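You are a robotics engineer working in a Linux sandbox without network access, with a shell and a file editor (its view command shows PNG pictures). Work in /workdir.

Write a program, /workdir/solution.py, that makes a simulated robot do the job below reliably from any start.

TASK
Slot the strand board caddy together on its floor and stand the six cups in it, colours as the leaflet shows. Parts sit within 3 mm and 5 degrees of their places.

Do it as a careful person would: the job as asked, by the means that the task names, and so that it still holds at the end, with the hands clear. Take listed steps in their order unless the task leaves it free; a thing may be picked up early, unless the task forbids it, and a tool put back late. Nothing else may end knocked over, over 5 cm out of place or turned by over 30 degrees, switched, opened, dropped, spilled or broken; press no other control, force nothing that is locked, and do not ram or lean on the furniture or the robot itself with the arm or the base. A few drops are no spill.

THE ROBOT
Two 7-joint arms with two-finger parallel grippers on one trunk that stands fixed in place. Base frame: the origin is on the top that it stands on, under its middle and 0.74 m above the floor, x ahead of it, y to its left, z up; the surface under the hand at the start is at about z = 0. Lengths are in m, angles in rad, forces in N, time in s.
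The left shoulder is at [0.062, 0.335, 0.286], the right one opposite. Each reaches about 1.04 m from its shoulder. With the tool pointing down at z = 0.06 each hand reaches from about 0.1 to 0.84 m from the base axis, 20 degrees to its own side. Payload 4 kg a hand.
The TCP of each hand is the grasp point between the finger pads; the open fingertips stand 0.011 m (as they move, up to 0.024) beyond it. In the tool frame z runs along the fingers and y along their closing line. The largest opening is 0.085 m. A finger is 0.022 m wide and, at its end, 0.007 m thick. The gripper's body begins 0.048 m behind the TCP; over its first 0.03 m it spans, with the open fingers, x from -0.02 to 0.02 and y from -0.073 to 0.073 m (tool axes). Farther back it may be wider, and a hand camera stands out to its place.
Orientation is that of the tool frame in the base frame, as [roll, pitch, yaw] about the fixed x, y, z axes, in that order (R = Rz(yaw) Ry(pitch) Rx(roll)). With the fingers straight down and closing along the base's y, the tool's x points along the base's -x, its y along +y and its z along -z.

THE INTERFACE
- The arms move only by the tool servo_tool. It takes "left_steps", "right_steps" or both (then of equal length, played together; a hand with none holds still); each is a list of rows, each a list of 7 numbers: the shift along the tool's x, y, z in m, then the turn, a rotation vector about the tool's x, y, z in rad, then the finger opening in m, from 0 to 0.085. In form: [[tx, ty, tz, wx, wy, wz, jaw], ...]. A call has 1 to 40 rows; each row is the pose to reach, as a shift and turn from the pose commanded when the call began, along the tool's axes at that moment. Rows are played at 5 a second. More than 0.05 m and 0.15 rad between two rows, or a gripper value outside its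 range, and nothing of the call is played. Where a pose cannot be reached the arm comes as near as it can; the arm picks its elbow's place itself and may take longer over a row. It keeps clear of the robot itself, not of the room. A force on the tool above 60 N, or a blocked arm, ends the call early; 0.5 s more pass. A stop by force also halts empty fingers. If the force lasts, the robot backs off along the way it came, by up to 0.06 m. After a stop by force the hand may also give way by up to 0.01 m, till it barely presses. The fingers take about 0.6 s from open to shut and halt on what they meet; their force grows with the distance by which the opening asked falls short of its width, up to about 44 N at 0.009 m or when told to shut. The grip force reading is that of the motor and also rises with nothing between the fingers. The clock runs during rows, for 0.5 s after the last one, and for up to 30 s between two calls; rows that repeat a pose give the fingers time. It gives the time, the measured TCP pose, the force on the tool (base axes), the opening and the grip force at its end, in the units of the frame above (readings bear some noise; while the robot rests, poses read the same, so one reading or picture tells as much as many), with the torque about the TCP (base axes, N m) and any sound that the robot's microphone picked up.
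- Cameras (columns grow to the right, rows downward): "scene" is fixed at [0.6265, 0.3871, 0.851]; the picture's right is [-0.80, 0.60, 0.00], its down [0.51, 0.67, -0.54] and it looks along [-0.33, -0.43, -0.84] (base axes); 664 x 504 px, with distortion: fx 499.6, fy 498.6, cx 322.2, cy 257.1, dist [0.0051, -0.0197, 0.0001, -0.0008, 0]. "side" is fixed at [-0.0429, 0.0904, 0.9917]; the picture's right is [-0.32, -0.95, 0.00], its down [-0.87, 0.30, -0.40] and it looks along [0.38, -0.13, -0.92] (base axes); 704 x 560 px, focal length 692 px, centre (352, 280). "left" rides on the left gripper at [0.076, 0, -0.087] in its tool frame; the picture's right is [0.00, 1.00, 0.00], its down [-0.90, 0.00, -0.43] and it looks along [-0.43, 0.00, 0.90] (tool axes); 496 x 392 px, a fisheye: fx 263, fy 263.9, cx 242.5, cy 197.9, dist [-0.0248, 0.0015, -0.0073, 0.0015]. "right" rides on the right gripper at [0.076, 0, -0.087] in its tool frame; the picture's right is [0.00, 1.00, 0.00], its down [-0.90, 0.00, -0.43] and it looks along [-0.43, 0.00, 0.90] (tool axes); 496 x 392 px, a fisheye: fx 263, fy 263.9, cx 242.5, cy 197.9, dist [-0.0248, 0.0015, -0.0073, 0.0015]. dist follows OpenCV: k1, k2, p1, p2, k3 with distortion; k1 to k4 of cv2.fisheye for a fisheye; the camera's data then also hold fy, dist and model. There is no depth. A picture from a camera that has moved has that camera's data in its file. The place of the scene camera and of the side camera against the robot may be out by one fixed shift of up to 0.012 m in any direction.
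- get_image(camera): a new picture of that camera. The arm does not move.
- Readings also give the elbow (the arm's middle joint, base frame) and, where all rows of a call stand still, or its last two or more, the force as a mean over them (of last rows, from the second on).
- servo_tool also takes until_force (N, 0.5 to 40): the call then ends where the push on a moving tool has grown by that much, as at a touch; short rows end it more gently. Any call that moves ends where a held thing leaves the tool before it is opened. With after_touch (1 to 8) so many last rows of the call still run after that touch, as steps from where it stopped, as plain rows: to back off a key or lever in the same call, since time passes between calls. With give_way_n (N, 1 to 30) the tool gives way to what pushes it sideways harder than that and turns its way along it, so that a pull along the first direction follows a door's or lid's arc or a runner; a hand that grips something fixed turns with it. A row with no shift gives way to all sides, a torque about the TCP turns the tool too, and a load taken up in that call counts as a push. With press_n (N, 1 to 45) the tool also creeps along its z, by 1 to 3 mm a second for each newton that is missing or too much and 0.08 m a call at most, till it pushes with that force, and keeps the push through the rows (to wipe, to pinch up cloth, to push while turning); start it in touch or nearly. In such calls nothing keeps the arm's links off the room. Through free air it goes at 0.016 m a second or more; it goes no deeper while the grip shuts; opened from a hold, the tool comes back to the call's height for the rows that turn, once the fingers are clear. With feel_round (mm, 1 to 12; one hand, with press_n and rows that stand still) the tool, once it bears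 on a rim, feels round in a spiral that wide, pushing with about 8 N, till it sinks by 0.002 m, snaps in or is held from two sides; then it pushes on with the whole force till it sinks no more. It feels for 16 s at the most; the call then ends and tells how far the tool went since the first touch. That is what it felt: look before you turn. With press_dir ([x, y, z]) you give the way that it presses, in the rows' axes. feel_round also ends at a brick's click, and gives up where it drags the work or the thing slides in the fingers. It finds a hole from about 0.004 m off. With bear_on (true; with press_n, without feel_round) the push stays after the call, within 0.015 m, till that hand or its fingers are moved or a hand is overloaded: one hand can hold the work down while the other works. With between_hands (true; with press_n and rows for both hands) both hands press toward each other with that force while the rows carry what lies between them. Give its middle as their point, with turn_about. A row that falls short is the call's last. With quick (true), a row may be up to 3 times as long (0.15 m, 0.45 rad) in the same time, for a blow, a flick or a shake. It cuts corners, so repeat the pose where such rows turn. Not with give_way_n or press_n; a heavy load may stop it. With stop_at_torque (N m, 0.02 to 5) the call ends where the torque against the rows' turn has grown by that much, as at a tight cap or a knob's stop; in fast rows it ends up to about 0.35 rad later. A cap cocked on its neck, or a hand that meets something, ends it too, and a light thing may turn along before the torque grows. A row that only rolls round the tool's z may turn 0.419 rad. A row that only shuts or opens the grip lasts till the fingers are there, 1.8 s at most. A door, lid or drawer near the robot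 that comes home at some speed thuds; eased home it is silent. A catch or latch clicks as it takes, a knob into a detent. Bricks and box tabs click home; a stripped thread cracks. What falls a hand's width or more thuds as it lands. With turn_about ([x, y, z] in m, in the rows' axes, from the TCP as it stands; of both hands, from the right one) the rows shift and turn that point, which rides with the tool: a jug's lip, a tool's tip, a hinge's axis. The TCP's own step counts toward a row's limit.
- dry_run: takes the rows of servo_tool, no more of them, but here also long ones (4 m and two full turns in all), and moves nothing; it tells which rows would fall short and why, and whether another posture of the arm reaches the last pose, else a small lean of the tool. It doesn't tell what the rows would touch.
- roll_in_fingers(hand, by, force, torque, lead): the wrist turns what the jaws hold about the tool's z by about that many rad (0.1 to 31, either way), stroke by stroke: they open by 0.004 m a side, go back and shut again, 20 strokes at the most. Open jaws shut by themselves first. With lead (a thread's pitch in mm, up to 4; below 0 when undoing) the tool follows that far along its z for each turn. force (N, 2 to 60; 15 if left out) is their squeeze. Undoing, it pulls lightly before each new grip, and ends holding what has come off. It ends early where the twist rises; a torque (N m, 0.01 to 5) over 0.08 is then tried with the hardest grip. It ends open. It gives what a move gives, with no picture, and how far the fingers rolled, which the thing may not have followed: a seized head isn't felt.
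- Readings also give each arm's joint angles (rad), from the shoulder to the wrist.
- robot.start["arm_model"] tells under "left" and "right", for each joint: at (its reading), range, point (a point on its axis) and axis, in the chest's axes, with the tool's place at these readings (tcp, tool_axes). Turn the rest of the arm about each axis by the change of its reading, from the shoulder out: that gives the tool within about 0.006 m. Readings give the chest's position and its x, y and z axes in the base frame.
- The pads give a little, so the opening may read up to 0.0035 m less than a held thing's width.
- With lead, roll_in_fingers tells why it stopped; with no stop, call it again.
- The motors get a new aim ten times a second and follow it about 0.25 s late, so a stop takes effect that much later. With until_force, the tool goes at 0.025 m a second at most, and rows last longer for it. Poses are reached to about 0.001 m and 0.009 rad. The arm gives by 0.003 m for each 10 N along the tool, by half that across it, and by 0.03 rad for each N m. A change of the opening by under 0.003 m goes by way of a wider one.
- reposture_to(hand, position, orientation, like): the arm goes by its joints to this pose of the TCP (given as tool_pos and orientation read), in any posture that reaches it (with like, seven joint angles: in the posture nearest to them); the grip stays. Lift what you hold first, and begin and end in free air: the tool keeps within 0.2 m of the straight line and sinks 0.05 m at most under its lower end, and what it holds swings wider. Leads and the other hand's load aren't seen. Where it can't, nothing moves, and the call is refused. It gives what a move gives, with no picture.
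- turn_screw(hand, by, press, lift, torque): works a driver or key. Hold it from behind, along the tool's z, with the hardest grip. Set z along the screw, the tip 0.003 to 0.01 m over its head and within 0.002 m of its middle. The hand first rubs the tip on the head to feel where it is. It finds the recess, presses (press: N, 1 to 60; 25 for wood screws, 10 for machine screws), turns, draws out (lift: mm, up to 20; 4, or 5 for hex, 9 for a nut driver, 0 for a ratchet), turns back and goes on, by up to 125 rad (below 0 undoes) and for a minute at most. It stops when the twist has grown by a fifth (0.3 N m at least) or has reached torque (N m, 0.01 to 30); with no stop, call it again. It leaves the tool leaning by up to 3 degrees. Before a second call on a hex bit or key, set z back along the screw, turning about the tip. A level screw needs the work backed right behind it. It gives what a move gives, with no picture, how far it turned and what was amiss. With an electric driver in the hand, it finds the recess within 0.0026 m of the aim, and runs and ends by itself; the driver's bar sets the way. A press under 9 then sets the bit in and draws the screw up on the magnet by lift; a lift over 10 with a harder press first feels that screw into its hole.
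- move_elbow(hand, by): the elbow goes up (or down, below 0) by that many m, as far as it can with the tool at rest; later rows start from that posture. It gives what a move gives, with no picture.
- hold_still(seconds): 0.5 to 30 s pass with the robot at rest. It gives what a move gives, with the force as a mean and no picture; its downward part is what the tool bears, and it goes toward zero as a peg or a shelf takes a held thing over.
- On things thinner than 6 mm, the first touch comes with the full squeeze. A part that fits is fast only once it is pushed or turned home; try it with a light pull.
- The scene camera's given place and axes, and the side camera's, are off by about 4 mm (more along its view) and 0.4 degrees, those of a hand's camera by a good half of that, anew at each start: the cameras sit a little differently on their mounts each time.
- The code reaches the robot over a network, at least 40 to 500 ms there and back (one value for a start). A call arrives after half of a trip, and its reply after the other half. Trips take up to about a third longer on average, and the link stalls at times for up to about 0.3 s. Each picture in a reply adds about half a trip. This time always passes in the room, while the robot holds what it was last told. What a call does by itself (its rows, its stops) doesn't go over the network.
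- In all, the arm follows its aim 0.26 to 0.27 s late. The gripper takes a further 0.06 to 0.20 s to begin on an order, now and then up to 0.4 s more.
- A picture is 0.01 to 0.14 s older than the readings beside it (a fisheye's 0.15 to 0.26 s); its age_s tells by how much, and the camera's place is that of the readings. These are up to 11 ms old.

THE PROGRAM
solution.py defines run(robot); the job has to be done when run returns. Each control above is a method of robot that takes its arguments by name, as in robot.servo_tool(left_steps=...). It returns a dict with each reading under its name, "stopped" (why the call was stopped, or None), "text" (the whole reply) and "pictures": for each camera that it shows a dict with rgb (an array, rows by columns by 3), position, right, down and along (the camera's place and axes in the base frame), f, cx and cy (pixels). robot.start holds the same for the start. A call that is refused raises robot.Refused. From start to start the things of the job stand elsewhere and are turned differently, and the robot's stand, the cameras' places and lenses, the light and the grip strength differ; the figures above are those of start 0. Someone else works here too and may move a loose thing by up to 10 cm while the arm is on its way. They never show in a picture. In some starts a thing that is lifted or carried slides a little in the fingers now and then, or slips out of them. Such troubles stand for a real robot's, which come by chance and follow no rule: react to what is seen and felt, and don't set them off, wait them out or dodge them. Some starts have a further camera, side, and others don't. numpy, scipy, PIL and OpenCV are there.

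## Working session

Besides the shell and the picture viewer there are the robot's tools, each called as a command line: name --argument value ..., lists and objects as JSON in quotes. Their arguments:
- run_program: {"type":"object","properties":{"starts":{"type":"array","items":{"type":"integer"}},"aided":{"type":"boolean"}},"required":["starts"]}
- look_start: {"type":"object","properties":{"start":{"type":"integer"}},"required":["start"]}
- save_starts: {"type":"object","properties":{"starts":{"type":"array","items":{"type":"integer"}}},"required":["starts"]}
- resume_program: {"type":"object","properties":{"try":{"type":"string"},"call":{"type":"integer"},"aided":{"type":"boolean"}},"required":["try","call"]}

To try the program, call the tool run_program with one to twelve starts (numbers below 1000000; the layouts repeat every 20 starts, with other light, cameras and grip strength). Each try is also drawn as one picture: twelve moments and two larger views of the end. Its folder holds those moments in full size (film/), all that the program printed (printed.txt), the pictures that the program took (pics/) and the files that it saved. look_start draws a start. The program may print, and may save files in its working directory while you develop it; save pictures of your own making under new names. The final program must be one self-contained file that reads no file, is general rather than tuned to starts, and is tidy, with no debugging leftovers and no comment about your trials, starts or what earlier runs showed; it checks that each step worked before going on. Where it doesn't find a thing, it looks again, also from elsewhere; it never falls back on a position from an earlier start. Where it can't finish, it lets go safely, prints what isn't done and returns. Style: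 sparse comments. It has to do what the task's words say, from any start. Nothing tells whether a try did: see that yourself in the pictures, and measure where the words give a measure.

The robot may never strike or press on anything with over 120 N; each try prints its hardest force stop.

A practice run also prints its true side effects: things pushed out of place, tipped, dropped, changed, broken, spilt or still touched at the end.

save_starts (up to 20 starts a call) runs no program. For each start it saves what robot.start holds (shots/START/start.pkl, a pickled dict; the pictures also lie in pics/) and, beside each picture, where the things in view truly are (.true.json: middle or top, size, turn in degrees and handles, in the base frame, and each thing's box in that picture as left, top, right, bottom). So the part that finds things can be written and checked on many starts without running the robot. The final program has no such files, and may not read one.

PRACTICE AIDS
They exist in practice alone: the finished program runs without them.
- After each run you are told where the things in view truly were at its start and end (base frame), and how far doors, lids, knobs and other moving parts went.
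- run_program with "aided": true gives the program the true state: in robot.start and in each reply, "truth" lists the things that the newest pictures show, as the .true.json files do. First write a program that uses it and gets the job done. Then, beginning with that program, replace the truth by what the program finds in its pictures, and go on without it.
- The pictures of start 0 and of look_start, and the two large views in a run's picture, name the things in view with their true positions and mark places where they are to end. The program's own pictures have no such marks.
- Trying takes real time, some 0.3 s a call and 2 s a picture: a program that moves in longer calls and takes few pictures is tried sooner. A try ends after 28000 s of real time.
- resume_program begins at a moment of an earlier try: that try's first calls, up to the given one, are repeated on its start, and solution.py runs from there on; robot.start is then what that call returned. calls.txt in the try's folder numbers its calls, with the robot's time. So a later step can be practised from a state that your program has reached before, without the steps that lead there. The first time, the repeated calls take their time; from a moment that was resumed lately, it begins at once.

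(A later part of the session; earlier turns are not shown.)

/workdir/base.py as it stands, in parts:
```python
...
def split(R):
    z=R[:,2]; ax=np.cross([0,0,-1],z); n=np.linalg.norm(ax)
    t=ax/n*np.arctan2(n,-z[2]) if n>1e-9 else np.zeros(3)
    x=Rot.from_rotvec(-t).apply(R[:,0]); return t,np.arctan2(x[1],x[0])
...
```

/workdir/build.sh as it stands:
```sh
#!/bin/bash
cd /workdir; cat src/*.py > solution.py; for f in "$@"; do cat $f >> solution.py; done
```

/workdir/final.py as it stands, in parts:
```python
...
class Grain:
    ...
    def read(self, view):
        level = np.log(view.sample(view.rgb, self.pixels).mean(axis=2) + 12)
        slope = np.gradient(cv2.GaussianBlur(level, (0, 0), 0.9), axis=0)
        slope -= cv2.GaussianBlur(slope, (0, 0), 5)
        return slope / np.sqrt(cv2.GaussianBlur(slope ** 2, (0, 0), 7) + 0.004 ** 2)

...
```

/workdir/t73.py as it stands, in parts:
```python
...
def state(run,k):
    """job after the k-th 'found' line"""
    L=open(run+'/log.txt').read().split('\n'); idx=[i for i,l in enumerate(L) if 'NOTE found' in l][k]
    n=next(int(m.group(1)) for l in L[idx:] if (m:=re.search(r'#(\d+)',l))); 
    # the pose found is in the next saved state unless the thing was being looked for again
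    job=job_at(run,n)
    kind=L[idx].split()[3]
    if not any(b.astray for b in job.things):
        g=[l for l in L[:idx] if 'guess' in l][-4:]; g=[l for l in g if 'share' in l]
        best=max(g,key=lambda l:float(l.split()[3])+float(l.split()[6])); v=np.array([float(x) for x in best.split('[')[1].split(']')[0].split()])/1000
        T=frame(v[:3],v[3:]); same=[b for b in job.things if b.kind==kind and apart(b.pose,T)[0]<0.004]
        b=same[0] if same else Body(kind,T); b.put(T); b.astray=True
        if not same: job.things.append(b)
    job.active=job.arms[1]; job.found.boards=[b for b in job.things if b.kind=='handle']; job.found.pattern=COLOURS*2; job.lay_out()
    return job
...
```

```bash
cd /workdir && mkdir -p bak/src_043 && cp src/*.py bak/src_043/ && cat src/h_job.py
```

```text
# ---------------------------------------------------------------- handling

def steps(start, goal, step):
    n = int(np.ceil(apart(start, goal)[0] / step))
    return [blend(start, goal)(f) for f in np.linspace(0, 1, n + 1)[1:]]


class Handler(Planner):
    """Takes things and puts them in place."""
    chance = np.random.default_rng(1)

    def come_near(self, move):
        """Bring the open hand to just short of its grip; False if the thing is not as the plan expects."""
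        arm, body, jaw = move.arm, move.body, move.grip.jaw
        if not self.travel(arm, move.short_of_grip(LIFT), jaw):
            raise Trouble(f'there is no way to the {body}')
        if body.astray:
            if self.look_round(arm, body, move.short_of_grip(LIFT), jaw):
                clear = self.room(arm, body).hand_clear(arm, move.short_of_grip(0), jaw, -0.003)
                return clear and self.travel(arm, move.short_of_grip(LIFT), jaw)
            if body.parent is None:
                self.find_fallen(arm, body, [body.middle])
            return False
        if not self.look(arm, body.parent or body, ROUGH):
            return False
        stopped = self.play(arm, straight(arm.aim, move.short_of_grip(0.04), 0.015), rest=3)
        if stopped or not self.look(arm, body.parent or body):
            self.rise(arm, 0.04)
            return False
        self.trim(arm, 0.7)
        return True

    def pick(self, move):
        """Take the thing, also from the other hand; False if that did not work."""
        arm, body, grip, giver = move.arm, move.body, move.grip, self.other(move.arm)
        if not self.come_near(move):
            return False
        bend, pick = move.short_of_grip(0.036), move.short_of_grip(0)
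        back = unit(bend[:3, 3] - pick[:3, 3])
        self.play(arm, steps(arm.aim, bend, 0.004) + steps(bend, pick, 0.004), rest=1, until_force=7)
        LOG('down', arm, pick, None)
        if (arm.pose - pick)[:3, 3] @ back < 0.004:
            self.set_jaw(arm, 0.0)
        LOG('shut', arm, pick, None)
        if not max(grip.width - 0.004, 0.6 * grip.width) < arm.opening < grip.width + 0.003:
            self.mishaps.append((arm, body, grip))
            self.set_jaw(arm, grip.jaw)
            self.rise(arm, LIFT, back)
            return False
        way = [] if giver.held else self.lift_off(move, self.room(arm, body), arm.aim)
        off = twist(inv(arm.pose) @ body.pose @ grip.pose) * (1, 0, 1, 0, 1, 0)
        body.parent, body.local = arm, frame(off[:3], off[3:]) @ inv(grip.pose)
        arm.held, arm.grip, arm.grain = body, grip, None
        if giver.held:
            giver.held = None
            self.set_jaw(giver, giver.grip.jaw)
            self.rise(giver, 0.07, -giver.aim[:3, 2])
        if body.kind != 'cup' and grip in GRIPS[body.kind]:
            self.mark_held(arm)
        self.play(arm, way, rest=2)
        LOG('lifted', arm, raised(pick, LIFT), None)
        return True

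    def mark_held(self, arm):
        view, body = self.view(arm.name), arm.held
        fit = Fit([view], [body], self.things, {body: (0.001, 0.0004, 0, 0, 0, 0.003)}, FINE)
        LOG('look', arm, view, fit)
        if fit.agreement()[0] < 0.7:
            fit.undo()
        arm.grain = Grain(view, body)

    @staticmethod
    def height(move):
        return move.body.pose[2, 3] - move.place.pose(0)[2, 3]

    @staticmethod
    def goal(move, height, offset=(0, 0, 0)):
        return move.place.pose(move.turn, flat(*offset, height)) @ inv(move.body.local)

    def rub(self, move, size):
        """Slide the board about on the rim under a light push, so that it drops in where it fits."""
        arm = move.arm
        for phase in self.chance.uniform(0, 2 * np.pi, (4, 3)):
            offsets = size * np.sin(phase + np.outer(range(14), (0.4, 0.95, 0.6))) * (0.0016, 0.0012, 0.009)
            way = [self.goal(move, self.height(move), offset) for offset in offsets]
            self.play(arm, way, press_n=2.5, press_dir=(-arm.aim[2, :3]).tolist())
            arm.aim = raised(arm.aim, arm.pose[2, 3] - arm.aim[2, 3])
            LOG('say', '   rub h %.1f' % (1000 * self.height(move)), np.round(twist(inv(move.place.pose(move.turn)) @ move.body.pose)[[0, 1, 5]] * 1000, 1), np.round(arm.force, 1), np.round(arm.moment, 2))
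            if self.height(move) < move.place.rim - 0.003:
                return

    def enter(self, move):
        """Bring the board's joints in, never pushing hard enough to turn it in the fingers."""
        arm, body, place = move.arm, move.body, move.place
        for size in (1, 1.4, 1, 1.8, 1, 1.4, 2):
            held = body.local
            self.play(arm, steps(arm.aim, self.goal(move, place.entry + 0.004), 0.004), rest=2, until_force=7)
            self.trim(arm, 0.5)
            start = self.goal(move, self.height(move))
            self.play(arm, [start] + steps(start, self.goal(move, place.rim - 0.005), 0.0012), rest=1, until_force=3.5)
            LOG('say', '   peck at', np.round(twist(inv(place.pose(move.turn)) @ body.pose)[[0, 1, 5]] * 1000, 1), 'h %.1f' % (1000 * self.height(move)), np.round(arm.force, 1))
            if self.height(move) > place.rim - 0.003:
                self.rub(move, size)
            self.glance(arm, place.parent)
            if self.height(move) < place.rim - 0.003 and apart(held, body.local)[1] < 0.015 and self.push_home(move):
                return True
            self.draw_out(move, 0.008)
            if not self.look(arm, place.parent):
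                break
        return False

    def draw_out(self, move, clearance):
        arm = move.arm
        self.trim(arm)
        lift = max(0.004, move.place.entry + clearance - self.height(move))
        self.play(arm, steps(arm.aim, raised(arm.aim, lift), 0.003), rest=2)

    def push_home(self, move):
        arm, held = move.arm, move.body.local
        for force in (6, 10, 14):
            self.play(arm, steps(arm.aim, raised(arm.aim, -self.height(move) - 0.004), 0.002), rest=1, until_force=force)
            LOG('say', '   home h %.1f' % (1000 * self.height(move)), np.round(arm.force, 1), np.round(arm.moment, 2))
            if self.height(move) > 0.002:
                self.glance(arm, move.place.parent)
            if self.height(move) <= 0.002:
                return True
            if apart(held, move.body.local)[1] > 0.025:
                break
            self.trim(arm)
            wiggle = 0.001 * np.array([(1, 0, -1), (0, 1, -1), (-1, 0, -1), (0, -1, -1), (0, 0, -1)])
            self.play(arm, [arm.aim @ frame(step) for step in wiggle], rest=1)
        return False

    def lower(self, move):
        """Lower a cup into its cell, or a thing onto the table."""
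        arm, place = move.arm, move.place
        for x, y in ((0, 0), (0, 0), (0.003, 0), (-0.003, 0), (0, 0.003), (0, -0.003)):
            top = self.goal(move, place.entry + 0.004, (x, y, 0))
            bottom = self.goal(move, -0.003, (x, y, 0))
            bottom[2, 3] = max(bottom[2, 3], move.poses()[3][2, 3] - 0.002)
            self.play(arm, steps(arm.aim, top, 0.004) + steps(top, bottom, 0.003), rest=1, until_force=5)
            LOG('say', '   cup h %.1f' % (1000 * self.height(move)), np.round(arm.force, 1))
            if place.parent is None:
                return True
            if self.height(move) < 0.022:
                self.centre(move)
                return True
            self.play(arm, steps(arm.aim, raised(arm.aim, 0.015), 0.005), rest=2)
            self.glance(arm, place.parent)
        return False

    def centre(self, move):
        """Bring a cup to the very middle of its cell."""
        arm = move.arm
        self.glance(arm, move.place.parent)
        for _ in range(3):
            goal = self.goal(move, max(self.height(move), 0.001))
            LOG('say', '   centre', mm(inv(goal) @ arm.pose), np.round(arm.force, 1))
            if np.linalg.norm((move.body.pose - move.place.pose(0))[:2, 3]) < 0.0006:
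                return
            self.trim(arm)
            self.play(arm, [goal], rest=2, until_force=4)

    def let_go(self, move):
        arm, body, place = move.arm, move.body, move.place
        body.put(place.pose(move.turn), place.parent)
        body.astray, arm.held = place.parent is None and (body.kind != 'cup' or place.lie[2, 2] < 0.9), None
        self.set_jaw(arm, move.grip.jaw)
        self.rise(arm, 0.06)

    def put(self, move):
        arm, body, place = move.arm, move.body, move.place
        for _ in range(4):
            if not self.travel(arm, place.hover(move.turn) @ inv(body.local)):
                raise Trouble(f'there is no way to the place of the {body}')
            if place.parent is None or self.look(arm, place.parent, ROUGH):
                break
        else:
            raise Trouble(f'the place of the {body} is not to be seen')
        if not (self.lower(move) if body.kind == 'cup' or place.parent is None else self.enter(move)):
            self.draw_out(move, 0.03)
            raise Trouble(f'the {body} does not go in')
        if place.parent is self.floor and self.floor_shift is not None:
            self.slide_floor(move)
        self.let_go(move)

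    def slide_floor(self, move):
        """Draw the floor along by the board that stands in it."""
        arm, start, way, self.floor_shift = move.arm, move.arm.pose, self.floor_shift, None
        self.trim(arm)
        self.play(arm, steps(arm.aim, raised(way @ arm.aim, 0.002), 0.003), rest=2, until_force=10)
        self.floor.local = shift(*(arm.pose - start)[:2, 3]) @ self.floor.local
        LOG('say', 'NOTE slid', mm(inv(start) @ arm.pose), np.round(arm.force, 1))
        self.glance(arm, self.floor)
        self.push_home(move)

    def set_down(self, arm):
        """Put what the hand holds on the table, or else back in the rack."""
        body, room = arm.held, self.room(arm)
        rolls = sorted(np.arange(4) * np.pi / 2, key=lambda roll: (lying(body.kind, roll) @ inv(body.local))[2, 2])
        places = self.table_places(body, 0 if arm.grip in GRIPS[body.kind] else rolls[0])
        places += self.stations(body) if arm.grain else []
        load = apply(body.local, body.shape.skin)
        for place, turn in itertools.product(places, body.turns):
            move = Move(arm, body, arm.grip, place, turn)
            hover, put = move.poses()[2:]
            way = np.isfinite(move.cost((2, 3))) and room.route(arm, arm.joints, arm.aim, hover, arm.opening, load)
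            if way and room.trace(arm, way[1], straight(hover, put), arm.grip.jaw, 0.001) is not None:
                return self.put(move)
        raise Trouble(f'there is no room to set the {body} down')

    def carry_out(self, moves):
        """Make one move, or two with a hand-over between them; False if the thing was not taken."""
        first, last = moves[0], moves[-1]
        for move in moves: LOG('say', '==', move.arm.name, str(move.body), mm(move.grip.pose), 'to', mm(move.place.pose(move.turn)), 'w', move.grip.width)
        self.take_arm(first.arm)
        if not self.pick(first):
            return False
        if last is not first:
            if not self.travel(first.arm, first.poses()[3]):
                raise Trouble(f'there is no way to hand the {first.body} over')
            self.unpark(last.arm)
            if not self.pick(last):
                self.travel(first.arm, first.place.pose(0) @ inv(first.body.local))
                if not self.pick(last):
                    raise Trouble(f'the {last.arm.name} hand cannot take the {first.body} over')
            self.take_arm(last.arm)
        self.put(last)
        if not last.body.astray:
            self.look(last.arm, last.place.parent or last.body)
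        return True

    def nudge(self, body):
        """Push a thing that no hand can take a little way and find it anew; False if that cannot be done."""
        if sum(thing is body for thing, _ in self.nudges) >= 4 or not (push := self.plan_push(body)):
            return False
        arm, start, end = push
        way = unit((end - start)[:3, 3])
        self.nudges.append((body, way))
        self.take_arm(arm)
        if self.travel(arm, raised(start, LIFT), SHUT):
            self.play(arm, straight(arm.aim, raised(start, 0.036), 0.015), rest=3)
            self.trim(arm, 0.7)
            if not self.play(arm, steps(arm.aim, start, 0.004), rest=1, until_force=4):
                self.play(arm, steps(start, end, 0.003), rest=1, until_force=4)
                LOG('say', 'NOTE nudge', way.round(2), np.round(1000 * (arm.pose - start)[:3, 3]), arm.force)
                self.rise(arm, 0.005, -way)
            self.rise(arm, LIFT)
        self.find_fallen(arm, body, [body.middle])
        return True

    def recover(self, trouble):
        """Free the hands after a mishap, and find what has fallen."""
        LOG('say', 'NOTE recover', trouble)
        if not isinstance(trouble, Lost):
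            arm = next((arm for arm in self.arms if arm.held), self.active)
            try:
                self.rise(arm, 0.03)
                if arm.held:
                    self.take_arm(arm)
                    self.set_down(arm)
                self.withdraw(arm)
                return
            except Lost as lost:
                trouble = lost
        arm = trouble.arm
        body, arm.held = arm.held, None
        self.things.remove(body)
        self.rise(arm, 0.07)
        self.find_fallen(arm, body, trouble.spots)


# ---------------------------------------------------------------- the job

ALLOWED, ASIDE = np.array([0.003, np.radians(5)]), 0.005
CUP_PLAY, BOARD_PLAY = (0.002, 0.002, 0.0005, 0.01, 0.01, 0.05), (0.001, 0.0005, 0.003, 0.01, 0.02, 0.005)


class Job(Handler):
    def __init__(self, robot):
        super().__init__(robot)
        self.stages, self.placed = [], {}

    @property
    def done(self):
        return {part: place for part, place in self.placed.items() if part.parent is self.floor}

    def lay_out(self):
        """The leaflet's steps: kind, colour and places."""
        floor, crosswise = self.floor, [flat(x * PITCH, 0, np.pi / 2) for x in (-1.5, -0.5, 0.5, 1.5)]
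        self.stages = [('side', 'wood', [Place(floor, shift(0, y, 0), TAB) for y in (-PITCH, PITCH)]),
                      ('cross', 'wood', [Place(floor, T, WALL, WALL / 2) for T in crosswise]),
                      ('handle', 'wood', [Place(floor, np.eye(4), WALL, WALL / 2)])]
        for column, (row, side) in itertools.product((1, 0, 2), enumerate((1, -1))):
            place = Place(floor, shift((column - 1) * PITCH, side * PITCH / 2, 0), WALL, aside=side * ASIDE)
            self.stages.append(('cup', self.found.pattern[3 * row + column], [place]))

    def cells_in_reach(self, way):
        """Whether, with the floor shifted so, a hand could bring a cup into each cell with room to spare."""
        floor = Body('floor', way @ self.floor.pose)
        parts = [Body(kind, place.local, floor) for kind, _, places in self.stages for place in places]
        scene = [b for b in self.things if b.kind in ('foot', 'rack', 'leaflet')] + [floor]
        for i, cup in list(enumerate(parts))[-6:]:
            place = Place(floor, cup.local, WALL, aside=ASIDE * np.sign(cup.local[1, 3]))
            for arm in self.arms:
                links = [(a, b, radius + 0.007) for a, b, radius in self.other(arm).capsules(self.other(arm).park_joints)]
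                if self.way_in(arm, cup, GRIPS['cup'], [place], Room(scene + parts[:i], links, self.walls, True)):
                    break
            else:
                return False
        return True

    def make_room(self):
        """If the floor lies too near the robot, choose a small shift for it over bare table."""
        if self.cells_in_reach(np.eye(4)):
            return
        room = Room([b for b in self.things if b is not self.floor], [], self.walls)
        for angle in (0, 0.6, -0.6, 1.2, -1.2, 1.8, -1.8, np.pi):
            way = shift(0.038 * np.cos(angle), 0.038 * np.sin(angle))
            points = apply(way @ self.floor.pose, self.floor.shape.skin) + (0, 0, 0.012)
            clear = min(room.gap(points, 0.02), *(self.found.bare_round(*p[:2]) for p in points)) > 0.01
            if clear and self.cells_in_reach(way):
                self.floor_shift = way
                return

    def transfer(self, bodies, places):
        """Bring one of the things to one of the places; gives the move, or None if none is possible."""
        trouble = Trouble(f'the {bodies[0]} cannot be brought to its place')
        for _ in range(10):
            retrievals = (self.plan_retrieval(body, places) for body in bodies if body.astray)
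            moves = next(filter(None, retrievals), None) or [self.plan([b for b in bodies if not b.astray], places)]
            if moves[0] is None:
                return None
            try:
                if self.carry_out(moves) and moves[-1].place in places:
                    return moves[-1]
            except Trouble as mishap:
                trouble = mishap
                self.mishaps += [(move.arm, move.body, move.grip) for move in moves]
                self.recover(mishap)
        raise trouble

    def fill(self, kind, colour, places):
        for _ in range(16):
            free = [place for place in places if place not in self.done.values()]
            if not free:
                return
            bodies = [b for b in self.things if (b.kind, b.colour) == (kind, colour) and b not in self.done]
            if not bodies:
                raise Trouble(f'a {name_of(kind, colour)} is missing')
            if move := self.transfer(bodies, free):
                self.placed[move.body] = move.place
                self.measure(move.arm, [self.latest], [move.body])
                self.touch_up(move.body, 0.6 if kind == 'cup' else 0.9)
            elif not self.make_way(bodies, free):
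                break
        raise Trouble(f'no arm can bring the {bodies[0]} to its place')

    def misfit(self, part):
        """How far a part sits from its place, as a share of what is allowed."""
        return np.max(part.off(self.placed[part].pose(0)) / ALLOWED)

    def touch_up(self, part, limit):
        for _ in range(2):
            if part in self.done and self.misfit(part) > limit and (move := self.transfer([part], [self.placed[part]])):
                self.measure(move.arm, [self.latest], [part])

    def measure(self, arm, views, parts):
        """See how parts sit in the caddy, and look for those that are not there."""
        plays = {part: CUP_PLAY if part.kind == 'cup' else BOARD_PLAY for part in parts}
        fit = Fit(views, self.family(self.floor), self.things, {self.floor: PLANAR, **plays}, FINE)
        if sunk := [part for part in parts if part.local[2, 3] < -0.0007]:
            fit.undo()
            for part in sunk:  # It can be no lower than flat on the floor.
                part.local = flat(*part.local[:2, 3], heading(part.local))
                plays[part] = np.multiply(plays[part], (1, 1, 0, 0, 0, 1))
            fit = Fit(views, self.family(self.floor), self.things, {self.floor: PLANAR, **plays}, FINE)
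        LOG('look', arm, views, fit)
        for part in parts:
            share, sight = likeness(views, [part], self.things)
            LOG('say', '   seat', str(part), np.round(1000 * (part.middle - apply(self.placed[part].pose(0), part.shape.middle)), 1), 'at', np.round(1000 * part.middle, 1), 'off %.1f turn %.1f' % tuple(part.off(self.placed[part].pose(0)) * (1000, 57.3)), 'ag %.2f like %.2f %.2f' % (fit.agreement(part)[0], share, sight))
            if sight > 0.15 and (share < 0.5 or fit.agreement(part)[0] < 0.3):
                self.find_fallen(arm, part, [part.middle])
                part.astray = self.misfit(part) > 2.5
                part.put(part.pose, None if part.astray else self.floor)
            elif part.kind != 'cup' and len(views) == 1 and self.misfit(part) < 0.9:
                part.local = fit.origin[part]

    def make_way(self, bodies, places):
        """Change how things stand, since none of these can be brought to its place; False if there is no means."""
        standing = [body for body in bodies if not body.astray]
        if standing and (standing[0].kind == 'cross' and self.shift_handle() or self.relay(standing, places)):
            return True
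        return any(self.nudge(body) for body in bodies if body.astray)

    def shift_handle(self):
        """The tall handle board keeps the hand off its neighbours in the rack."""
        handle = self.found.boards[-1]
        return handle.local[1, 3] > 0.1 and any(self.transfer([handle], [slot]) for slot in self.stations(handle))

    def relay(self, bodies, places):
        """Stand one of the things where it can be taken on from."""
        body = bodies[0]
        for station in self.stations(body):
            was = body.parent, body.local
            body.put(station.pose(0), station.parent)
            onward = self.plan([body], places)
            body.parent, body.local = was
            if onward and self.transfer(bodies, [station]):
                return True
        return False

    def inspect(self):
        """Look the caddy over from three sides."""
        arm = self.handy_arm(self.floor.middle, self.active, 0.1)
        self.take_arm(arm)
        goals = [self.over(arm, self.floor.middle, 0.2, yaw) @ shift(0.03) for yaw in (1.9, 0, -1.9)]
        views = [self.view(arm.name) for goal in goals if self.travel(arm, goal, 0.085)]
        if not (views and self.locate(views[0], self.floor)):
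            raise Trouble('the caddy cannot be looked over')
        self.measure(arm, views, list(self.done))

    def assemble(self):
        self.survey()
        self.lay_out()
        self.make_room()
        boards, cups = self.stages[:3], self.stages[3:]
        for stage in boards:
            self.fill(*stage)
        self.inspect()
        if len(self.undone()) > len(cups):
            raise Trouble('the boards do not sit as they should')
        for _ in range(3):
            for stage in cups:
                try:
                    self.fill(*stage)
                except Trouble as trouble:
                    if any(arm.held for arm in self.arms):
                        raise
                    print(f'Going on, though {trouble}.')
                    LOG('trouble', trouble)
            self.inspect()
            for part in self.done:
                if part.kind == 'cup':
                    self.touch_up(part, 0.75)
            if not self.undone():
                return

    def stand_back(self):
        """Let go of what is held, where it cannot fall far, and take the hands away."""
        for arm in sorted(self.arms, key=lambda a: a.pose[2, 3]):
            if arm.held:
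                with contextlib.suppress(Trouble, self.robot.Refused):
                    self.set_down(arm)
            if arm.held:
                arm.held = None
                self.play(arm, steps(arm.aim, raised(arm.aim, -arm.aim[2, 3]), 0.004), until_force=5)
                self.set_jaw(arm, arm.grip.jaw)
            self.rise(arm, max(0.0, 0.28 - arm.aim[2, 3]))

    def undone(self):
        good = [place for part, place in self.done.items() if self.misfit(part) <= 1]
        names = [name_of(kind, colour) for kind, colour, places in self.stages for place in places if place not in good]
        return names if self.stages else ['all parts']


def run(robot):
    job = Job(robot)
    JOB[0] = job  # LOG
    try:
        job.assemble()
    except Exception as trouble:
        print(f'Stopped: {trouble}.')
        LOG('trouble', trouble)
    with contextlib.suppress(Trouble, robot.Refused):
        job.stand_back()
    undone = ', '.join(job.undone())
    print(f'Not in place: {undone}.' if undone else 'The caddy is together and the six cups stand in it.')
```

```bash
cd /workdir && cat src/g_plan.py
```

```text
# ---------------------------------------------------------------- grips and places

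LIFT, SHUT = 0.075, 0.001


class Grip:
    """A tool pose in a thing's frame, with the opening to come with and the width between the pads."""

    def __init__(self, pad, inset, jaw, width, cost, drop=0.0):
        self.pose = pad @ shift(z=inset - tip_reach(width))
        self.jaw, self.width, self.cost, self.drop = jaw, width, cost, drop


def board_grips(kind):
    top, depths = {'side': (WALL, (0.035, 0.028)), 'cross': (WALL, (0.024,)), 'handle': (0.12, (0.036, 0.024))}[kind]
    for depth, flip, lean in itertools.product(depths, (0, np.pi), (0, 0.17, -0.17, 0.35, -0.35, 0.52, -0.52)):
        height = top - depth + 0.012 * np.cos(lean) + 0.011 * abs(np.sin(lean))
        yield Grip(pointing_down((0, 0, height), flip, lean), 0.012, 0.022, THICK, 6 * lean ** 2 + 60 * (depths[0] - depth))


def cup_grips():
    slope = CUP_HALF * (1 - CUP_TAPER) / CUP_TOP
    for drop, quarter, lean in itertools.product((0.007, 0), range(4), (0, 0.2, -0.2, 0.45, -0.45, 0.7, -0.7)):
        turn, cost = flat(0, 0, quarter * np.pi / 2), 10 * lean ** 2 + (drop == 0)
        height = CUP_TOP - 0.0142 - drop + 0.007 * np.cos(lean) + 0.011 * abs(np.sin(lean))
        yield Grip(turn @ pointing_down((0, 0, height), 0, lean), 0.007, 0.066, 2 * CUP_HALF, cost, drop)
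        wall = turn @ frame((0, CUP_HALF - 0.001 - slope * drop, height), (-slope, 0, 0))
        for flip in (0, np.pi):
            yield Grip(wall @ pointing_down((0, 0, 0), flip, lean), 0.007, 0.014, 0.0028, 0.7 + cost, drop)


def rough_board_grips(kind):
    """Across the board's width from either face, and across its thickness from all round."""
    spans = {'side': [(0.063, -TAB, WALL), (0.015, 0, WALL), (0.106, 0, WALL)],
             'cross': [(0.047, 0, WALL), (0.018, 0, WALL), (0.074, 0, WALL)],
             'handle': [(0.025, 0.1, 0.12), (0.014, 0, 0.074), (0.103, 0, WALL)]}[kind]
    for (x, low, high), end, face, flip, lean in itertools.product(spans, (-1, 1), (-1, 1), (0, np.pi), (0, 0.3, -0.3)):
        spot = frame((end * x, 0, (low + high) / 2), (face * np.pi / 2, 0, 0))
        pad = spot @ pointing_down((0, 0, 0.011 * abs(np.sin(lean))), flip, lean)
        for inset, cost in ((0.009, 0), (0.002, 0.5)):
            yield Grip(pad, inset, min(0.085, high - low + 0.011), high - low, 150 * x ** 2 + 12 * lean ** 2 + cost)
    shape = SHAPES[kind]
    patch = np.array(list(itertools.product(np.arange(-0.01, 0.011, 0.004), [0], np.arange(-0.026, 0, 0.004))))
    deep = itertools.product(np.arange(0, 6.2, np.pi / 8), np.arange(-0.09, 0.1, 0.03), [20])
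    for lean, offset, covered in [*deep, *itertools.product((0, np.pi), (-0.018, 0.018), [15])]:
        for depth in np.arange(-0.12, 0.04, 0.003):
            tip = pointing_down(shape.middle, 0, lean) @ shift(offset, 0, depth)
            if (gaps(shape.planes, apply(tip, patch)) < 0.0005).sum() >= covered:
                cost = 0.5 + 150 * (offset ** 2 + depth ** 2) + (covered < 20)
                yield from (Grip(tip @ flat(0, 0, flip), 0, 0.019, THICK, cost) for flip in (0, np.pi))
                break


def rough_cup_grips():
    for quarter, lean, inset in itertools.product(range(4), np.arange(0, 6.2, np.pi / 12), (0.003, -0.008)):
        yield Grip(pointing_down((0, 0, CUP_TOP / 2), quarter * np.pi / 2, lean), inset, 0.064, 0.0492, 1 + (inset < 0))


def keeping_off(kind, grips):
    """Those grips in which the hand's body and camera keep off the thing."""
    return [g for g in grips if gaps(gripper(g.width)[0][:5], apply(inv(g.pose), SHAPES[kind].skin)).min() > 0.012]


GRIPS = {kind: keeping_off(kind, cup_grips() if kind == 'cup' else board_grips(kind))
         for kind in ('side', 'cross', 'handle', 'cup')}


def rough_grips(kind):
    """Grips that will do to pick up a thing that is astray."""
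    return keeping_off(kind, rough_cup_grips() if kind == 'cup' else rough_board_grips(kind))


class Place:
    """Where a thing is to go, in its parent's frame. At entry above that it may first touch; at rim it must fit."""

    def __init__(self, parent, local, entry=0.0, rim=None, aside=0.0, lie=np.eye(4)):
        self.parent, self.local, self.entry, self.aside, self.lie = parent, local, entry, aside, lie
        self.rim = entry if rim is None else rim

    def pose(self, turn, offset=np.eye(4)):
        return (np.eye(4) if self.parent is None else self.parent.pose) @ self.local @ offset @ flat(0, 0, turn) @ self.lie

    def hover(self, turn):
        return self.pose(turn, shift(0, self.aside, self.entry + 0.03))


def lying(kind, roll):
    """The pose of a thing that rests at the origin, rolled about its x."""
    shape = SHAPES[kind]
    T = frame(turn=(roll, 0, 0)) @ shift(*-shape.middle)
    return raised(T, -apply(T, shape.corners)[:, 2].min())


class Move:
    def __init__(self, arm, body, grip, place, turn):
        self.arm, self.body, self.grip, self.place, self.turn = arm, body, grip, place, turn
        self.drop = grip.drop if place.entry else 0.0

    def short_of_grip(self, distance):
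        pick = self.body.pose @ self.grip.pose
        return pick @ shift(z=-distance) if self.body.astray else raised(pick, distance)

    def poses(self):
        """Above the thing, on it, above its place and in its place."""
        put = raised(self.place.pose(self.turn) @ self.grip.pose, self.drop)
        return self.short_of_grip(LIFT), self.short_of_grip(0), self.place.hover(self.turn) @ self.grip.pose, put

    def cost(self, which=(0, 1, 2, 3)):
        poses, total = self.poses(), self.grip.cost
        for i in which:
            total += self.arm.strain(poses[i]) / 2 if np.isfinite(total) else 0
        return total


class Planner(Watcher):
    """Chooses arm, grip and way."""

    def __init__(self, robot):
        super().__init__(robot)
        self.mishaps, self.nudges, self.known, self.floor_shift = [], [], {}, None

    def rooms(self, arm, body, joints=None, hands=()):
        """The room with the thing and without it; the other arm is parked unless its joints are given."""
        other = self.other(arm)
        links = other.capsules(other.park_joints) if joints is None else other.capsules(joints)[:4]
        return [Room([b for b in self.things if b is not without] + list(hands), links, self.walls, True)
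                for without in (None, body)]

    def lift_off(self, move, room, pick):
        """The way up with the thing in hand; a loose one may be drawn away from what overhangs it."""
        load = apply(move.body.pose, move.body.shape.skin[::2]) + (0, 0, 0.01)
        slants = [(0, 0)] + [(0.012, 0), (-0.012, 0), (0, 0.012), (0, -0.012)] * (move.body.parent is None)
        heights = (0.003, 0.03, 0.06)
        if move.body.astray and move.body.parent is None:
            load, heights = np.vstack([load, apply(pick, gripper(move.grip.width)[1]) + (0, 0, 0.01)]), heights + (0.09,)
            slants += [(0.03 * np.cos(a), 0.03 * np.sin(a)) for a in np.arange(8) * np.pi / 4]

        def gap(slant):
            return min(0.005, *(room.gap(load + (*slant, z), 0.01) for z in heights))
        bend = shift(*max(slants, key=gap), 0.015) @ pick
        clear = raised(bend, 0.015)
        return straight(pick, bend, 0.006) + straight(bend, clear, 0.01) + straight(clear, raised(bend, LIFT - 0.015))

    def descent(self, arm, upper, lower, jaw, room, free):
        """The joints above a pose that the empty hand can get down to, or None."""
        key = arm, room, jaw, tuple(lower.round(4).ravel())
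            start = arm.ready_joints, arm.ready
            if arm is self.active and room.clear(arm, q := arm.elbow_up(arm.joints), arm.aim, jaw, -0.002):
                start = q, arm.aim
            way = free.hand_clear(arm, lower, jaw, 0.002) and room.route(arm, *start, upper, jaw)
            clear = way and free.trace(arm, way[1], straight(upper, lower), jaw, 0.002) is not None
            self.known[key] = way[1] if clear else None

    def reaches(self, move, room, free):
        above, pick = move.poses()[:2]
        if free.hand_clear(move.arm, pick, move.grip.width, 0.001):
            return self.descent(move.arm, above, pick, move.grip.jaw, room, free)
        return None

    def feasible(self, move, room, free, onward=None):
        """The joints at the end of the move, or None if it cannot be made."""
        arm, jaw, onward = move.arm, move.grip.jaw, onward or free
        _, pick, hover, put = move.poses()
        if not (free.hand_clear(arm, pick, jaw, 0.002) and onward.hand_clear(arm, put, jaw, 0.002)):
            return None
        if self.descent(arm, hover, put, jaw, onward, onward) is None or (q := self.reaches(move, room, free)) is None:
            return None
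        lifted = self.lift_off(move, onward, pick)[-1]
        q = onward.trace(arm, q, [lifted], jaw, 0.002)
        load = apply(inv(move.grip.pose), move.body.shape.skin)
        way = None if q is None else onward.route(arm, arm.elbow_up(q), lifted, hover, jaw, load)
        return way and onward.trace(arm, way[1], straight(hover, put), jaw, 0.002)

    def unobstructed(self, body, place):
        strays = [placed_planes(b.shape.planes, b.pose) for b in self.things if b.astray and b is not body]
        return all(gaps(planes, apply(place.pose(0, shift(z=z)), body.shape.skin)).min() > 0.002
                   for planes in strays for z in (0, 0.02, 0.04))

    def plan(self, bodies, places, grips=None, turns=None):
        """The easiest move of one of these things to one of these places, or None."""
        options, rooms, self.known = [], {}, {}
        places = [place for place in places if all(self.unobstructed(body, place) for body in bodies)]
        for arm, body in itertools.product(self.arms, bodies):
            rooms[arm, body] = self.rooms(arm, body)
            for grip in grips or GRIPS[body.kind]:
                moves = [Move(arm, body, grip, place, turn) for place in places for turn in turns or body.turns]
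                in_reach = moves and np.isfinite(moves[0].cost((0, 1)))
                if in_reach and rooms[arm, body][1].hand_clear(arm, moves[0].poses()[1], grip.jaw, 0.002):
                    for move in moves:
                        yaws = [arm.polar(T)[3] for T in move.poses()[1::2]]
                        extra = 0.5 * (arm is not self.active) + 3 * self.mishaps.count((arm, body, grip))
                        options.append((move.cost() + extra + 0.05 * abs(yaws[0] - yaws[1]), move))
        options = sorted((option for option in options if np.isfinite(option[0])), key=lambda option: option[0])
        return next((m for _, m in options if self.feasible(m, *rooms[m.arm, m.body]) is not None), None)

    def way_in(self, arm, body, grips, places, room):
        """The easiest move with one of these grips whose end the arm can get to, or None."""
        moves = [Move(arm, body, grip, place, turn) for grip in grips for place in places for turn in body.turns]
        costs = [places.index(move.place) + move.cost((2, 3)) for move in moves]
        moves = [moves[i] for i in np.argsort(costs) if np.isfinite(costs[i])]
        return next((m for m in moves if self.descent(arm, *m.poses()[2:], m.grip.jaw, room, room) is not None), None)

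    def hand_over_options(self, giver, body, places):
        taker, (room, free) = self.other(giver), self.rooms(giver, body)
        spots = ((0.38, 0, 0.24), (0.3, 0, 0.3), (0.46, 0, 0.32), (0.38, 0.1, 0.3), (0.38, -0.1, 0.3))
        air = [Place(None, flat(x, y, yaw, z), lie=frame(turn=(roll, 0, 0)) @ shift(*-body.shape.middle))
               for x, y, z in spots for yaw in np.arange(12) * np.pi / 6 for roll in np.arange(-2, 3) * np.pi / 4]
        onward = self.rooms(taker, body)[1]
        seconds = [(move, move.cost((2, 3)) + np.array([taker.strain(spot.pose(0) @ grip.pose) for spot in air]))
                   for grip in GRIPS[body.kind] if (move := self.way_in(taker, body, [grip], places, onward))]
        firsts, count = [Move(giver, body, grip, air[0], 0) for grip in rough_grips(body.kind)], 0
        for first in sorted(firsts, key=lambda move: move.cost((0, 1))):
            grip, cost = first.grip, first.cost((0, 1)) + 3 * self.mishaps.count((giver, body, first.grip))
            if count == 10 or not np.isfinite(cost):
                return
            if not free.hand_clear(giver, first.poses()[1], grip.jaw, 0.002):
                continue
            mates = [second for second in seconds if hands_apart(grip, second[0].grip)]
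            if mates and self.reaches(first, room, free) is not None:
                count += 1
                strains = np.array([giver.strain(spot.pose(0) @ grip.pose) for spot in air])
                costs = cost + strains + [mate[1] for mate in mates]
                for i, j in zip(*np.unravel_index(np.argsort(costs, axis=None)[:12], costs.shape)):
                    yield costs[i, j], Move(giver, body, grip, air[j], 0), mates[i][0], (room, free), onward

    def plan_hand_over(self, body, places):
        """One arm's move into the air and the other's from there, or None."""
        self.known, was = {}, body.local
        options = [o for giver in self.arms for o in self.hand_over_options(giver, body, places) if np.isfinite(o[0])]
        for _, first, second, rooms, onward in sorted(options, key=lambda option: option[0]):
            joints = self.feasible(first, *rooms)
            if joints is not None:
                body.local, active, self.active = first.place.pose(0), self.active, None
                hand = hand_body(body.local @ first.grip.pose, first.grip.width)
                works = self.feasible(second, *self.rooms(second.arm, body, joints, [hand]), onward) is not None
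                body.local, self.active = was, active
                if works:
                    return first, second
        return None

    def table_places(self, body, roll=0.0, count=10):
        """Bare places on the table, those first that both arms reach best."""
        room, lie = Room([b for b in self.things if b is not body], [], self.walls), lying(body.kind, roll)
        size = {'cup': 0.065, 'handle': 0.08}.get(body.kind, 0.045)
        half = 0 if body.kind == 'cup' else body.shape.corners[:, 0].max() - 0.02
        line = np.unique([(x, 0, 0.012) for x in np.linspace(-half, half, 5)], axis=0)
        rings = [(r * np.cos(a), r * np.sin(a), 0) for r in (0.02, size / 2, size) for a in np.arange(0, 6.2, 0.3)]
        patch, turns, spots = (line[:, None] + rings).reshape(-1, 3), range(4 if half else 1), []
        for x, y, turn in itertools.product(np.arange(0.09, 0.66, 0.03), np.arange(-0.51, 0.6, 0.03), turns):
            T = flat(x, y, heading(self.floor.pose) + turn * np.pi / 4)
            if all(self.found.bare_round(*p[:2]) > size for p in apply(T, line)):
                if room.gap(apply(T, patch), 0.02) > 0.008 and room.robot_gap(apply(T, patch), []) > 0.03:
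                    spots.append((max(abs(np.hypot(*(arm.shoulder[:2] - (x, y))) - 0.42) for arm in self.arms), T))
        spread = []
        for _, T in sorted(spots, key=lambda spot: spot[0]):
            if all(apart(T, other)[0] > 0.055 for other in spread):
                spread.append(T)
        return [Place(None, T, lie=lie) for T in spread[:count]]

    def stations(self, body):
        """Where a thing can be stood for a while."""
        if body.kind == 'cup':
            return self.table_places(body)
        taken = [round(b.local[1, 3] / RACK_PITCH) + 3 for b in self.things if b.parent is self.rack]
        return [Place(self.rack, rack_slot(i, body.kind), RACK_TOP - RACK_FOOT) for i, made_for in enumerate(RACK_ORDER)
                if i not in taken and (made_for == 'cross') == (body.kind == 'cross')]

    def plan_retrieval(self, body, places):
        """The moves that take a thing that is astray to its place, or at least to where it lies better; or None."""
        for goals in (places, self.stations(body)):
            if move := self.plan([body], goals):
                return [move]
        if body.kind == 'cup':
            return self.plan_righting(body)
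        return self.plan_hand_over(body, places + self.stations(body)) or self.plan_clearing(body)

    def plan_clearing(self, body):
        """Stand a board on the bare table, or else lay it there."""
        for roll in (0, np.pi / 2, -np.pi / 2):
            spots = [s for s in self.table_places(body, roll) if np.linalg.norm(s.local[:2, 3] - body.middle[:2]) > 0.05]
            if move := self.plan([body], spots[:5], rough_grips(body.kind)):
                return [move]
        return None

    def plan_righting(self, body):
        """Stand a cup upright, or else lay it where that can be done."""
        grips, was = rough_grips('cup'), body.local
        if move := self.plan([body], self.table_places(body, 0, 6), grips):
            return [move]
        for spot, turn in itertools.product(self.table_places(body, np.pi / 2, 6), body.turns):
            if move := self.plan([body], [spot], grips, [turn]):
                body.local = spot.pose(turn)
                onward = self.plan([body], self.table_places(body, 0, 3), grips)
                body.local = was
                if onward:
                    return [move]
        return None

    def push_cost(self, body, way, rooms):
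        """A push is good if it opens grips, or else if it makes a thing steeper against what it leans on."""
        if self.found.bare_round(*(body.middle + way)[:2]) < min(0.04, self.found.bare_round(*body.middle[:2])):
            return np.inf
        tried = [unit(way) @ earlier for thing, earlier in self.nudges if thing is body]
        cost, skin = sum(2 * abs(along) - along for along in tried) + 20 * np.linalg.norm(way), body.shape.skin
        if min(rooms[self.active][1].gap(apply(shift(*way * f) @ body.pose, skin), 0.01) for f in (0.3, 0.6, 1)) < -0.003:
            upper = apply(body.pose, skin) - body.middle
            return cost + 2 - 300 * unit(way) @ upper[upper[:, 2] > 0].mean(axis=0)
        tools = [(shift(*way) @ body.pose @ grip.pose, grip.jaw) for grip in rough_grips(body.kind)]
        return cost - np.log1p(sum(arm.strain(T) < 2 and free.hand_clear(arm, T, jaw, 0.003)
                                   for arm, (_, free) in rooms.items() for T, jaw in tools))

    def pushes(self, body, track, length, free):
        """Starts and ends for the shut fingers to push a thing along a track's x, each as low as it can be."""
        planes, hand, way = placed_planes(body.shape.planes, body.pose), gripper(SHUT)[1], track[:3, 0]
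        for aside, quarter in itertools.product((0, 0.015, -0.015, 0.05, -0.05), range(4)):
            for z in np.arange(0.003, body.middle[2] + 0.003, 0.002):
                level = track @ pointing_down((0, aside, z + tip_reach(SHUT)), quarter * np.pi / 2)
                tips = apply(level, hand[hand[:, 2] > 0])
                touch = next((x for x in np.arange(-0.15, 0, 0.003) if gaps(planes, tips + x * way).min() < 0.002), None)
                ends = [] if touch is None else [shift(*(touch + x) * way) @ level for x in (-0.008, length)]
                if ends and all(free.gap(apply(blend(*ends)(f), hand), 0.02) > 0.002 for f in np.linspace(0, 1, 7)):
                    yield ends
                    break

    def plan_push(self, body):
        """The arm, start and end of a push that may bring a thing to where it can be taken, or None."""
        axis, rooms = body.pose[:3, np.abs(body.pose[2, :3]).argmin()], {arm: self.rooms(arm, body) for arm in self.arms}
        tracks = [flat(*body.middle[:2], np.arctan2(axis[1], axis[0]) + quarter * np.pi / 2) for quarter in range(4)]
        options = [(self.push_cost(body, length * T[:3, 0], rooms), T, length) for T in tracks for length in (0.03, 0.055)]
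        for cost, track, length in sorted((o for o in options if np.isfinite(o[0])), key=lambda option: option[0]):
            ways = [(arm, *ends) for ends in self.pushes(body, track, length, rooms[self.active][1]) for arm in self.arms]
            costs, self.known = [arm.strain(start) + 50 * abs((inv(track) @ start)[1, 3]) for arm, start, _ in ways], {}
            LOG('say', '   push option', track[:2, 0].round(2), length, '%.2f' % cost, len(ways))
            for arm, start, end in (ways[i] for i in np.argsort(costs) if np.isfinite(costs[i])):
                room, free = rooms[arm]
                q = self.descent(arm, raised(start, LIFT), start, SHUT, room, room)
                if q is not None and self.found.bare_round(*start[:2, 3]) > 0.01:
                    if free.trace(arm, q, straight(raised(end, LIFT), end), SHUT, 0.002) is not None:
                        return arm, start, end
        return None


def hands_apart(first, second):
    """Whether two hands can come to and hold one thing with these grips."""
    way = [inv(first.pose) @ second.pose @ shift(z=-d) for d in (0, 0.03, 0.06)]
    return all(gaps(gripper(first.jaw)[0], apply(T, gripper(second.jaw)[1])).min() > 0.012 for T in way)
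```

```bash
cd /workdir && cat t60.py; ls runs | tail -20; grep -n "guess\|NOTE" runs/042_start296/log.txt | head -40
```

```text
# offline: a job in the state of a saved view of a run
exec(open('fake.py').read().split('class Fit:')[0])
import pickle
def LOG(*a): pass
def survey_views(run):
    out=[]; mounts={}
    for d in _pk.load(open(run+'/survey.pkl','rb')):
        key=(d['pic']['rgb'].shape, None if d['tint'] is None else tuple(np.round(d['tint'],5)))
        out.append(View(d['pic'],mounts.setdefault(key,Mount()),d['hand'],d['jaw'],d['links']))
    return out
def job_at(run,n):
    s=int(run.split('start')[1])
    job=Job(Fake(_pk.load(open(f'shots/{s%20}/start.pkl','rb')))); JOB[0]=job
    for a in job.arms: a.joints,a.aim,a.pose=a.park_joints,a.parked,a.parked
    job.things=B=[Body(k,T,colour=c) for k,c,T in _pk.load(open(run+'/view%03d.pkl'%n,'rb'))['things']]; job.floor,job.rack=B[1:3]
    job.found=Findings(survey_views(run)); job.walls=job.found.table
    for b in B[3:]:
        if b.kind in RACK_ORDER:
            if b.pose[2,2]<0.95: b.astray=True
            else: b.put(b.pose,job.floor if np.linalg.norm(b.pose[:2,3]-job.floor.pose[:2,3])<0.11 else job.rack)
    return job
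def show(moves): return ' + '.join('%s w%.0f at %s lean %.2f/%.2f -> %s'%(m.arm.name,m.grip.width*1000,np.round(apply(m.grip.pose,(0,0,0.015))*1000),np.arccos(-m.poses()[1][2,2]),np.arccos(-m.poses()[3][2,2]),m.place.parent or mm(m.place.local)[:3]) for m in moves)
035_start275
036_start266
037_start266
038_start266
038_start269
038_start272
038_start276
038_start277
038_start278
038_start279
038_start292
039_start279
040_start279
041_start279
042_start281
042_start282
042_start283
042_start284
042_start285
042_start296
1:21 NOTE reposture right [ 0.33  0.11  0.22  1.38 -0.02  1.66  0.03] [ 0.32  0.11  0.2   1.39 -0.02  1.65  0.03]
29:188 NOTE dropped side board slot 0 side 1 tilt 0.16 h 48 off 4
30:189 NOTE recover the side board slipped out of the right hand
34:214    guess 899 ag 0.94 390 share 0.67 [  171.3   228.4    17.6    -7.4     8.4 -1815.1] [  0.6  -0.9  -4.1 -13.2   6.8   1.5]
35:214    guess 424 ag 0.94 387 share 0.67 [ 171.2  228.5   17.6    9.6    8.3 1326.5] [   0.3   -7.    -1.9 -238.2   20.     3.6]
36:214    guess 369 ag 0.94 390 share 0.67 [ 171.3  228.4   17.6    7.8    6.8 1326.5] [ 0.3  3.6 -4.4  9.6 19.3  6. ]
37:214    guess 84 ag 0.62 359 share 0.29 [ 153.4  232.7   24.2  389.7  315.4 1301.7] [  0.1   1.9  -1.9 -34.2  27.3  -4.4]
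38:214 NOTE found side board 1.61 [171. 228.  34.] [ 0.01 -0.    1.  ] spot [180. 227.  30.]
63:288 NOTE dropped cross board slot 4 side 1 tilt 0.14 h 54 off 3
64:289 NOTE recover the cross board slipped out of the right hand
73:316    guess 1485 ag 0.94 1446 share 0.56 [  278.7   200.8    26.1  1073.4 -1397.  -1399.1] [ 0.4 -1.1  0.2 -8.2  5.9 -4.7]
74:316    guess 644 ag 0.94 1446 share 0.56 [  278.7   200.8    26.1  1073.4 -1396.9 -1399.2] [-3.2  0.7 -0.  26.3 14.8 66.7]
75:316    guess 261 ag 0.20 112 share 0.20 [ 231.   217.2    2.2  682.9  441.3 1107.5] [  2.3  -0.1   0.8  19.4 -17.5 -10.5]
76:316    guess 222 ag 0.24 131 share 0.19 [ 279.1  195.9    2.5 -636.5 -425.6 1068. ] [ -3.3   0.4   1.5  21.9  25.8 -54.6]
77:316 NOTE found cross board 1.49 [257. 206.  26.] [-0.97  0.26  0.  ] spot [297. 196.  30.]
79:363 NOTE nudge [-0.97  0.26  0.  ] [-27.   8.  -1.] [-0.2  0.6  0.7]
88:390    guess 1313 ag 0.97 1047 share 0.57 [  255.9   207.5    25.6  1051.9 -1346.6 -1409.7] [ 0.5 -0.1  0.3  7.2 -6.4 18.4]
89:390    guess 1020 ag 0.97 1048 share 0.57 [  256.    207.5    25.6  1052.1 -1346.9 -1409.4] [  0.9  -4.6   0.  -24.   -7.3  19.4]
90:390    guess 347 ag 0.97 1048 share 0.57 [  255.9   207.5    25.6  1051.8 -1346.5 -1409.7] [ 0.6  4.1 -0.3 14.8 15.3 24. ]
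91:390    guess 244 ag 0.23 234 share 0.26 [  242.3   210.1    31.4  1267.6 -1924.6 -1148.1] [  -0.1   -3.6    0.1 -323.5   20.7  -24.6]
92:390 NOTE found cross board 1.54 [235. 213.  27.] [-0.97  0.24  0.05] spot [257. 206.  30.]
94:434 NOTE nudge [-0.24 -0.97  0.  ] [-10. -37.  -1.] [-0.2  0.1  0.1]
103:460    guess 1373 ag 0.94 1054 share 0.55 [  249.    177.9    26.2  1071.8 -1373.9 -1396.5] [ 0.3 -0.7  0.9 -6.1 15.   8.6]
104:460    guess 287 ag 0.31 156 share 0.23 [ 194.5  193.1    2.9  670.2  496.9 1203.6] [-0.9  1.4 -1.8 31.5 16.5  9.9]
105:460    guess 255 ag 0.33 301 share 0.25 [ 251.1  174.5   11.9 -958.9 -666.9 1113.7] [  -3.   -10.     4.5 -349.8   23.3    5.9]
106:460    guess 210 ag 0.94 1054 share 0.55 [  249.    177.9    26.2  1071.7 -1373.8 -1396.6] [ 0.2  5.5 -1.3  8.4 27.8 44.5]
107:460 NOTE found cross board 1.49 [228. 183.  27.] [-0.97  0.24  0.02] spot [235. 213.  30.]
109:504 NOTE nudge [0.24 0.97 0.  ] [ 9. 36. -1.] [-0.5  0.4  0. ]
119:533    guess 1297 ag 0.98 1037 share 0.55 [  255.8   205.7    26.3  1069.1 -1367.7 -1398.5] [  1.4  -0.5   0.4 -26.8 -26.7 -12.3]
120:533    guess 389 ag 0.98 1037 share 0.55 [  255.8   205.7    26.3  1069.2 -1367.8 -1398.5] [ -0.8  -0.3  -0.4 -32.7 -39.3  66.9]
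121:533    guess 279 ag 0.21 235 share 0.31 [ 202.4  222.4   16.6 1054.6  714.4 1061. ] [ -1.2  16.4   4.7 454.3  -7.   31.3]
122:533    guess 236 ag 0.29 333 share 0.27 [  235.1   211.9    30.8 -1248.2  1778.4 -1210.3] [  1.3   1.6   3.1 443.5 -27.6  -2.1]
123:533 NOTE found cross board 1.53 [234. 211.  27.] [-0.97  0.24  0.02] spot [228. 183.  30.]
125:579 NOTE nudge [-0.97  0.24  0.  ] [-23.   5.   2.] [0.6 1.  0. ]
135:605    guess 1275 ag 0.94 1016 share 0.59 [  237.9   209.3    25.7  1057.3 -1357.9 -1404.6] [ -1.5  -1.2   1.7 -58.   23.6   0.9]
136:605    guess 998 ag 0.94 1017 share 0.59 [  237.9   209.3    25.7  1057.4 -1358.  -1404.6] [ -0.1  -5.3  -0.2 -58.6  17.9   3.6]
137:605    guess 264 ag 0.20 215 share 0.28 [ 176.3  222.5   14.6  999.3  842.9 1200.1] [  2.2  16.1   2.1 465.9 -26.5 -33.2]
138:605    guess 246 ag 0.20 253 share 0.35 [  251.9   207.8    16.9 -1045.2  -882.3  1176.5] [  -1.8  -18.9    0.7 -524.4   34.4  -27.6]
139:605 NOTE found cross board 1.53 [217. 215.  26.] [-0.97  0.24  0.04] spot [234. 211.  30.]
141:649 NOTE nudge [-0.24 -0.97  0.  ] [-10. -38.   1.] [ 0.3  0.3 -0.8]
```

```bash
cd /workdir && python - <<'E'
s=open('t73.py').read()
s=s.replace("float(l.split()[3])+float(l.split()[6])","float(l.split('ag ')[1].split()[0])+float(l.split('share ')[1].split()[0])")
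open('t73.py','w').write(s)
E
./build.sh; head -5 fake.py; export OMP_NUM_THREADS=1; (timeout 560 python t73.py 042_start296:1 042_start296:2 042_start296:3 042_start282:0 042_start282:1 > o1.txt 2>&1 &) ; timeout 560 python t73.py 042_start283:1 042_start283:3 042_start283:5 042_start283:6 > o2.txt 2>&1; sleep 5; cat o1.txt o2.txt | cut -c1-200
```

```text
# kinematic stand-in: checks the planning on all layouts
import sys,time,glob,os,types
exec(''.join(open(f).read() for f in sorted(glob.glob(os.environ.get('SRC','/workdir/src')+'/*.py')))+open('dev_tail.py').read())
def LOG(what,*a):
    if what=='say' and a[0].startswith('NOTE'): print(' [',*a,']',end='')
042_start283:1 cross board [304.  83.  44.] [-0.  0.  1.]
  retrieval None 17s
  other ('right w9 at [ 0.  0. 29.] lean 0.00/0.00 -> floor', array([217., 108.,  28.]))
   push option [-0.96  0.27] 0.03 -3.65 0
   push option [-0.96  0.27] 0.055 -3.09 0
   push option [0.27 0.96] 0.055 -1.84 12
  push ('right', array([275.3, -16.7,  51.5]), array([292.4,  44. ,  51.5])) 12s
042_start283:3 cross board [199. 113.  41.] [-0.66  0.18  0.73]
  retrieval None 15s
  other None
   push option [ 0.96 -0.27] 0.055 -1.61 0
   push option [ 0.96 -0.27] 0.03 -0.50 0
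   push option [-0.96  0.27] 0.03 0.18 0
   push option [0.27 0.96] 0.055 0.41 8
  push ('right', array([185.3,   8.9,  49.5]), array([202.3,  69.6,  49.5])) 14s
042_start283:5 cross board [197. 139.  44.] [ 0.01 -0.    1.  ]
  retrieval right w9 at [-18.   0.  43.] lean 0.01/0.00 -> [480.   0.   0.] 10s
042_start283:6 cross board [191. 112.  44.] [ 0.01 -0.    1.  ]
  retrieval right w9 at [18.  0. 43.] lean 0.01/0.00 -> [480.   0.   0.] 10s
```

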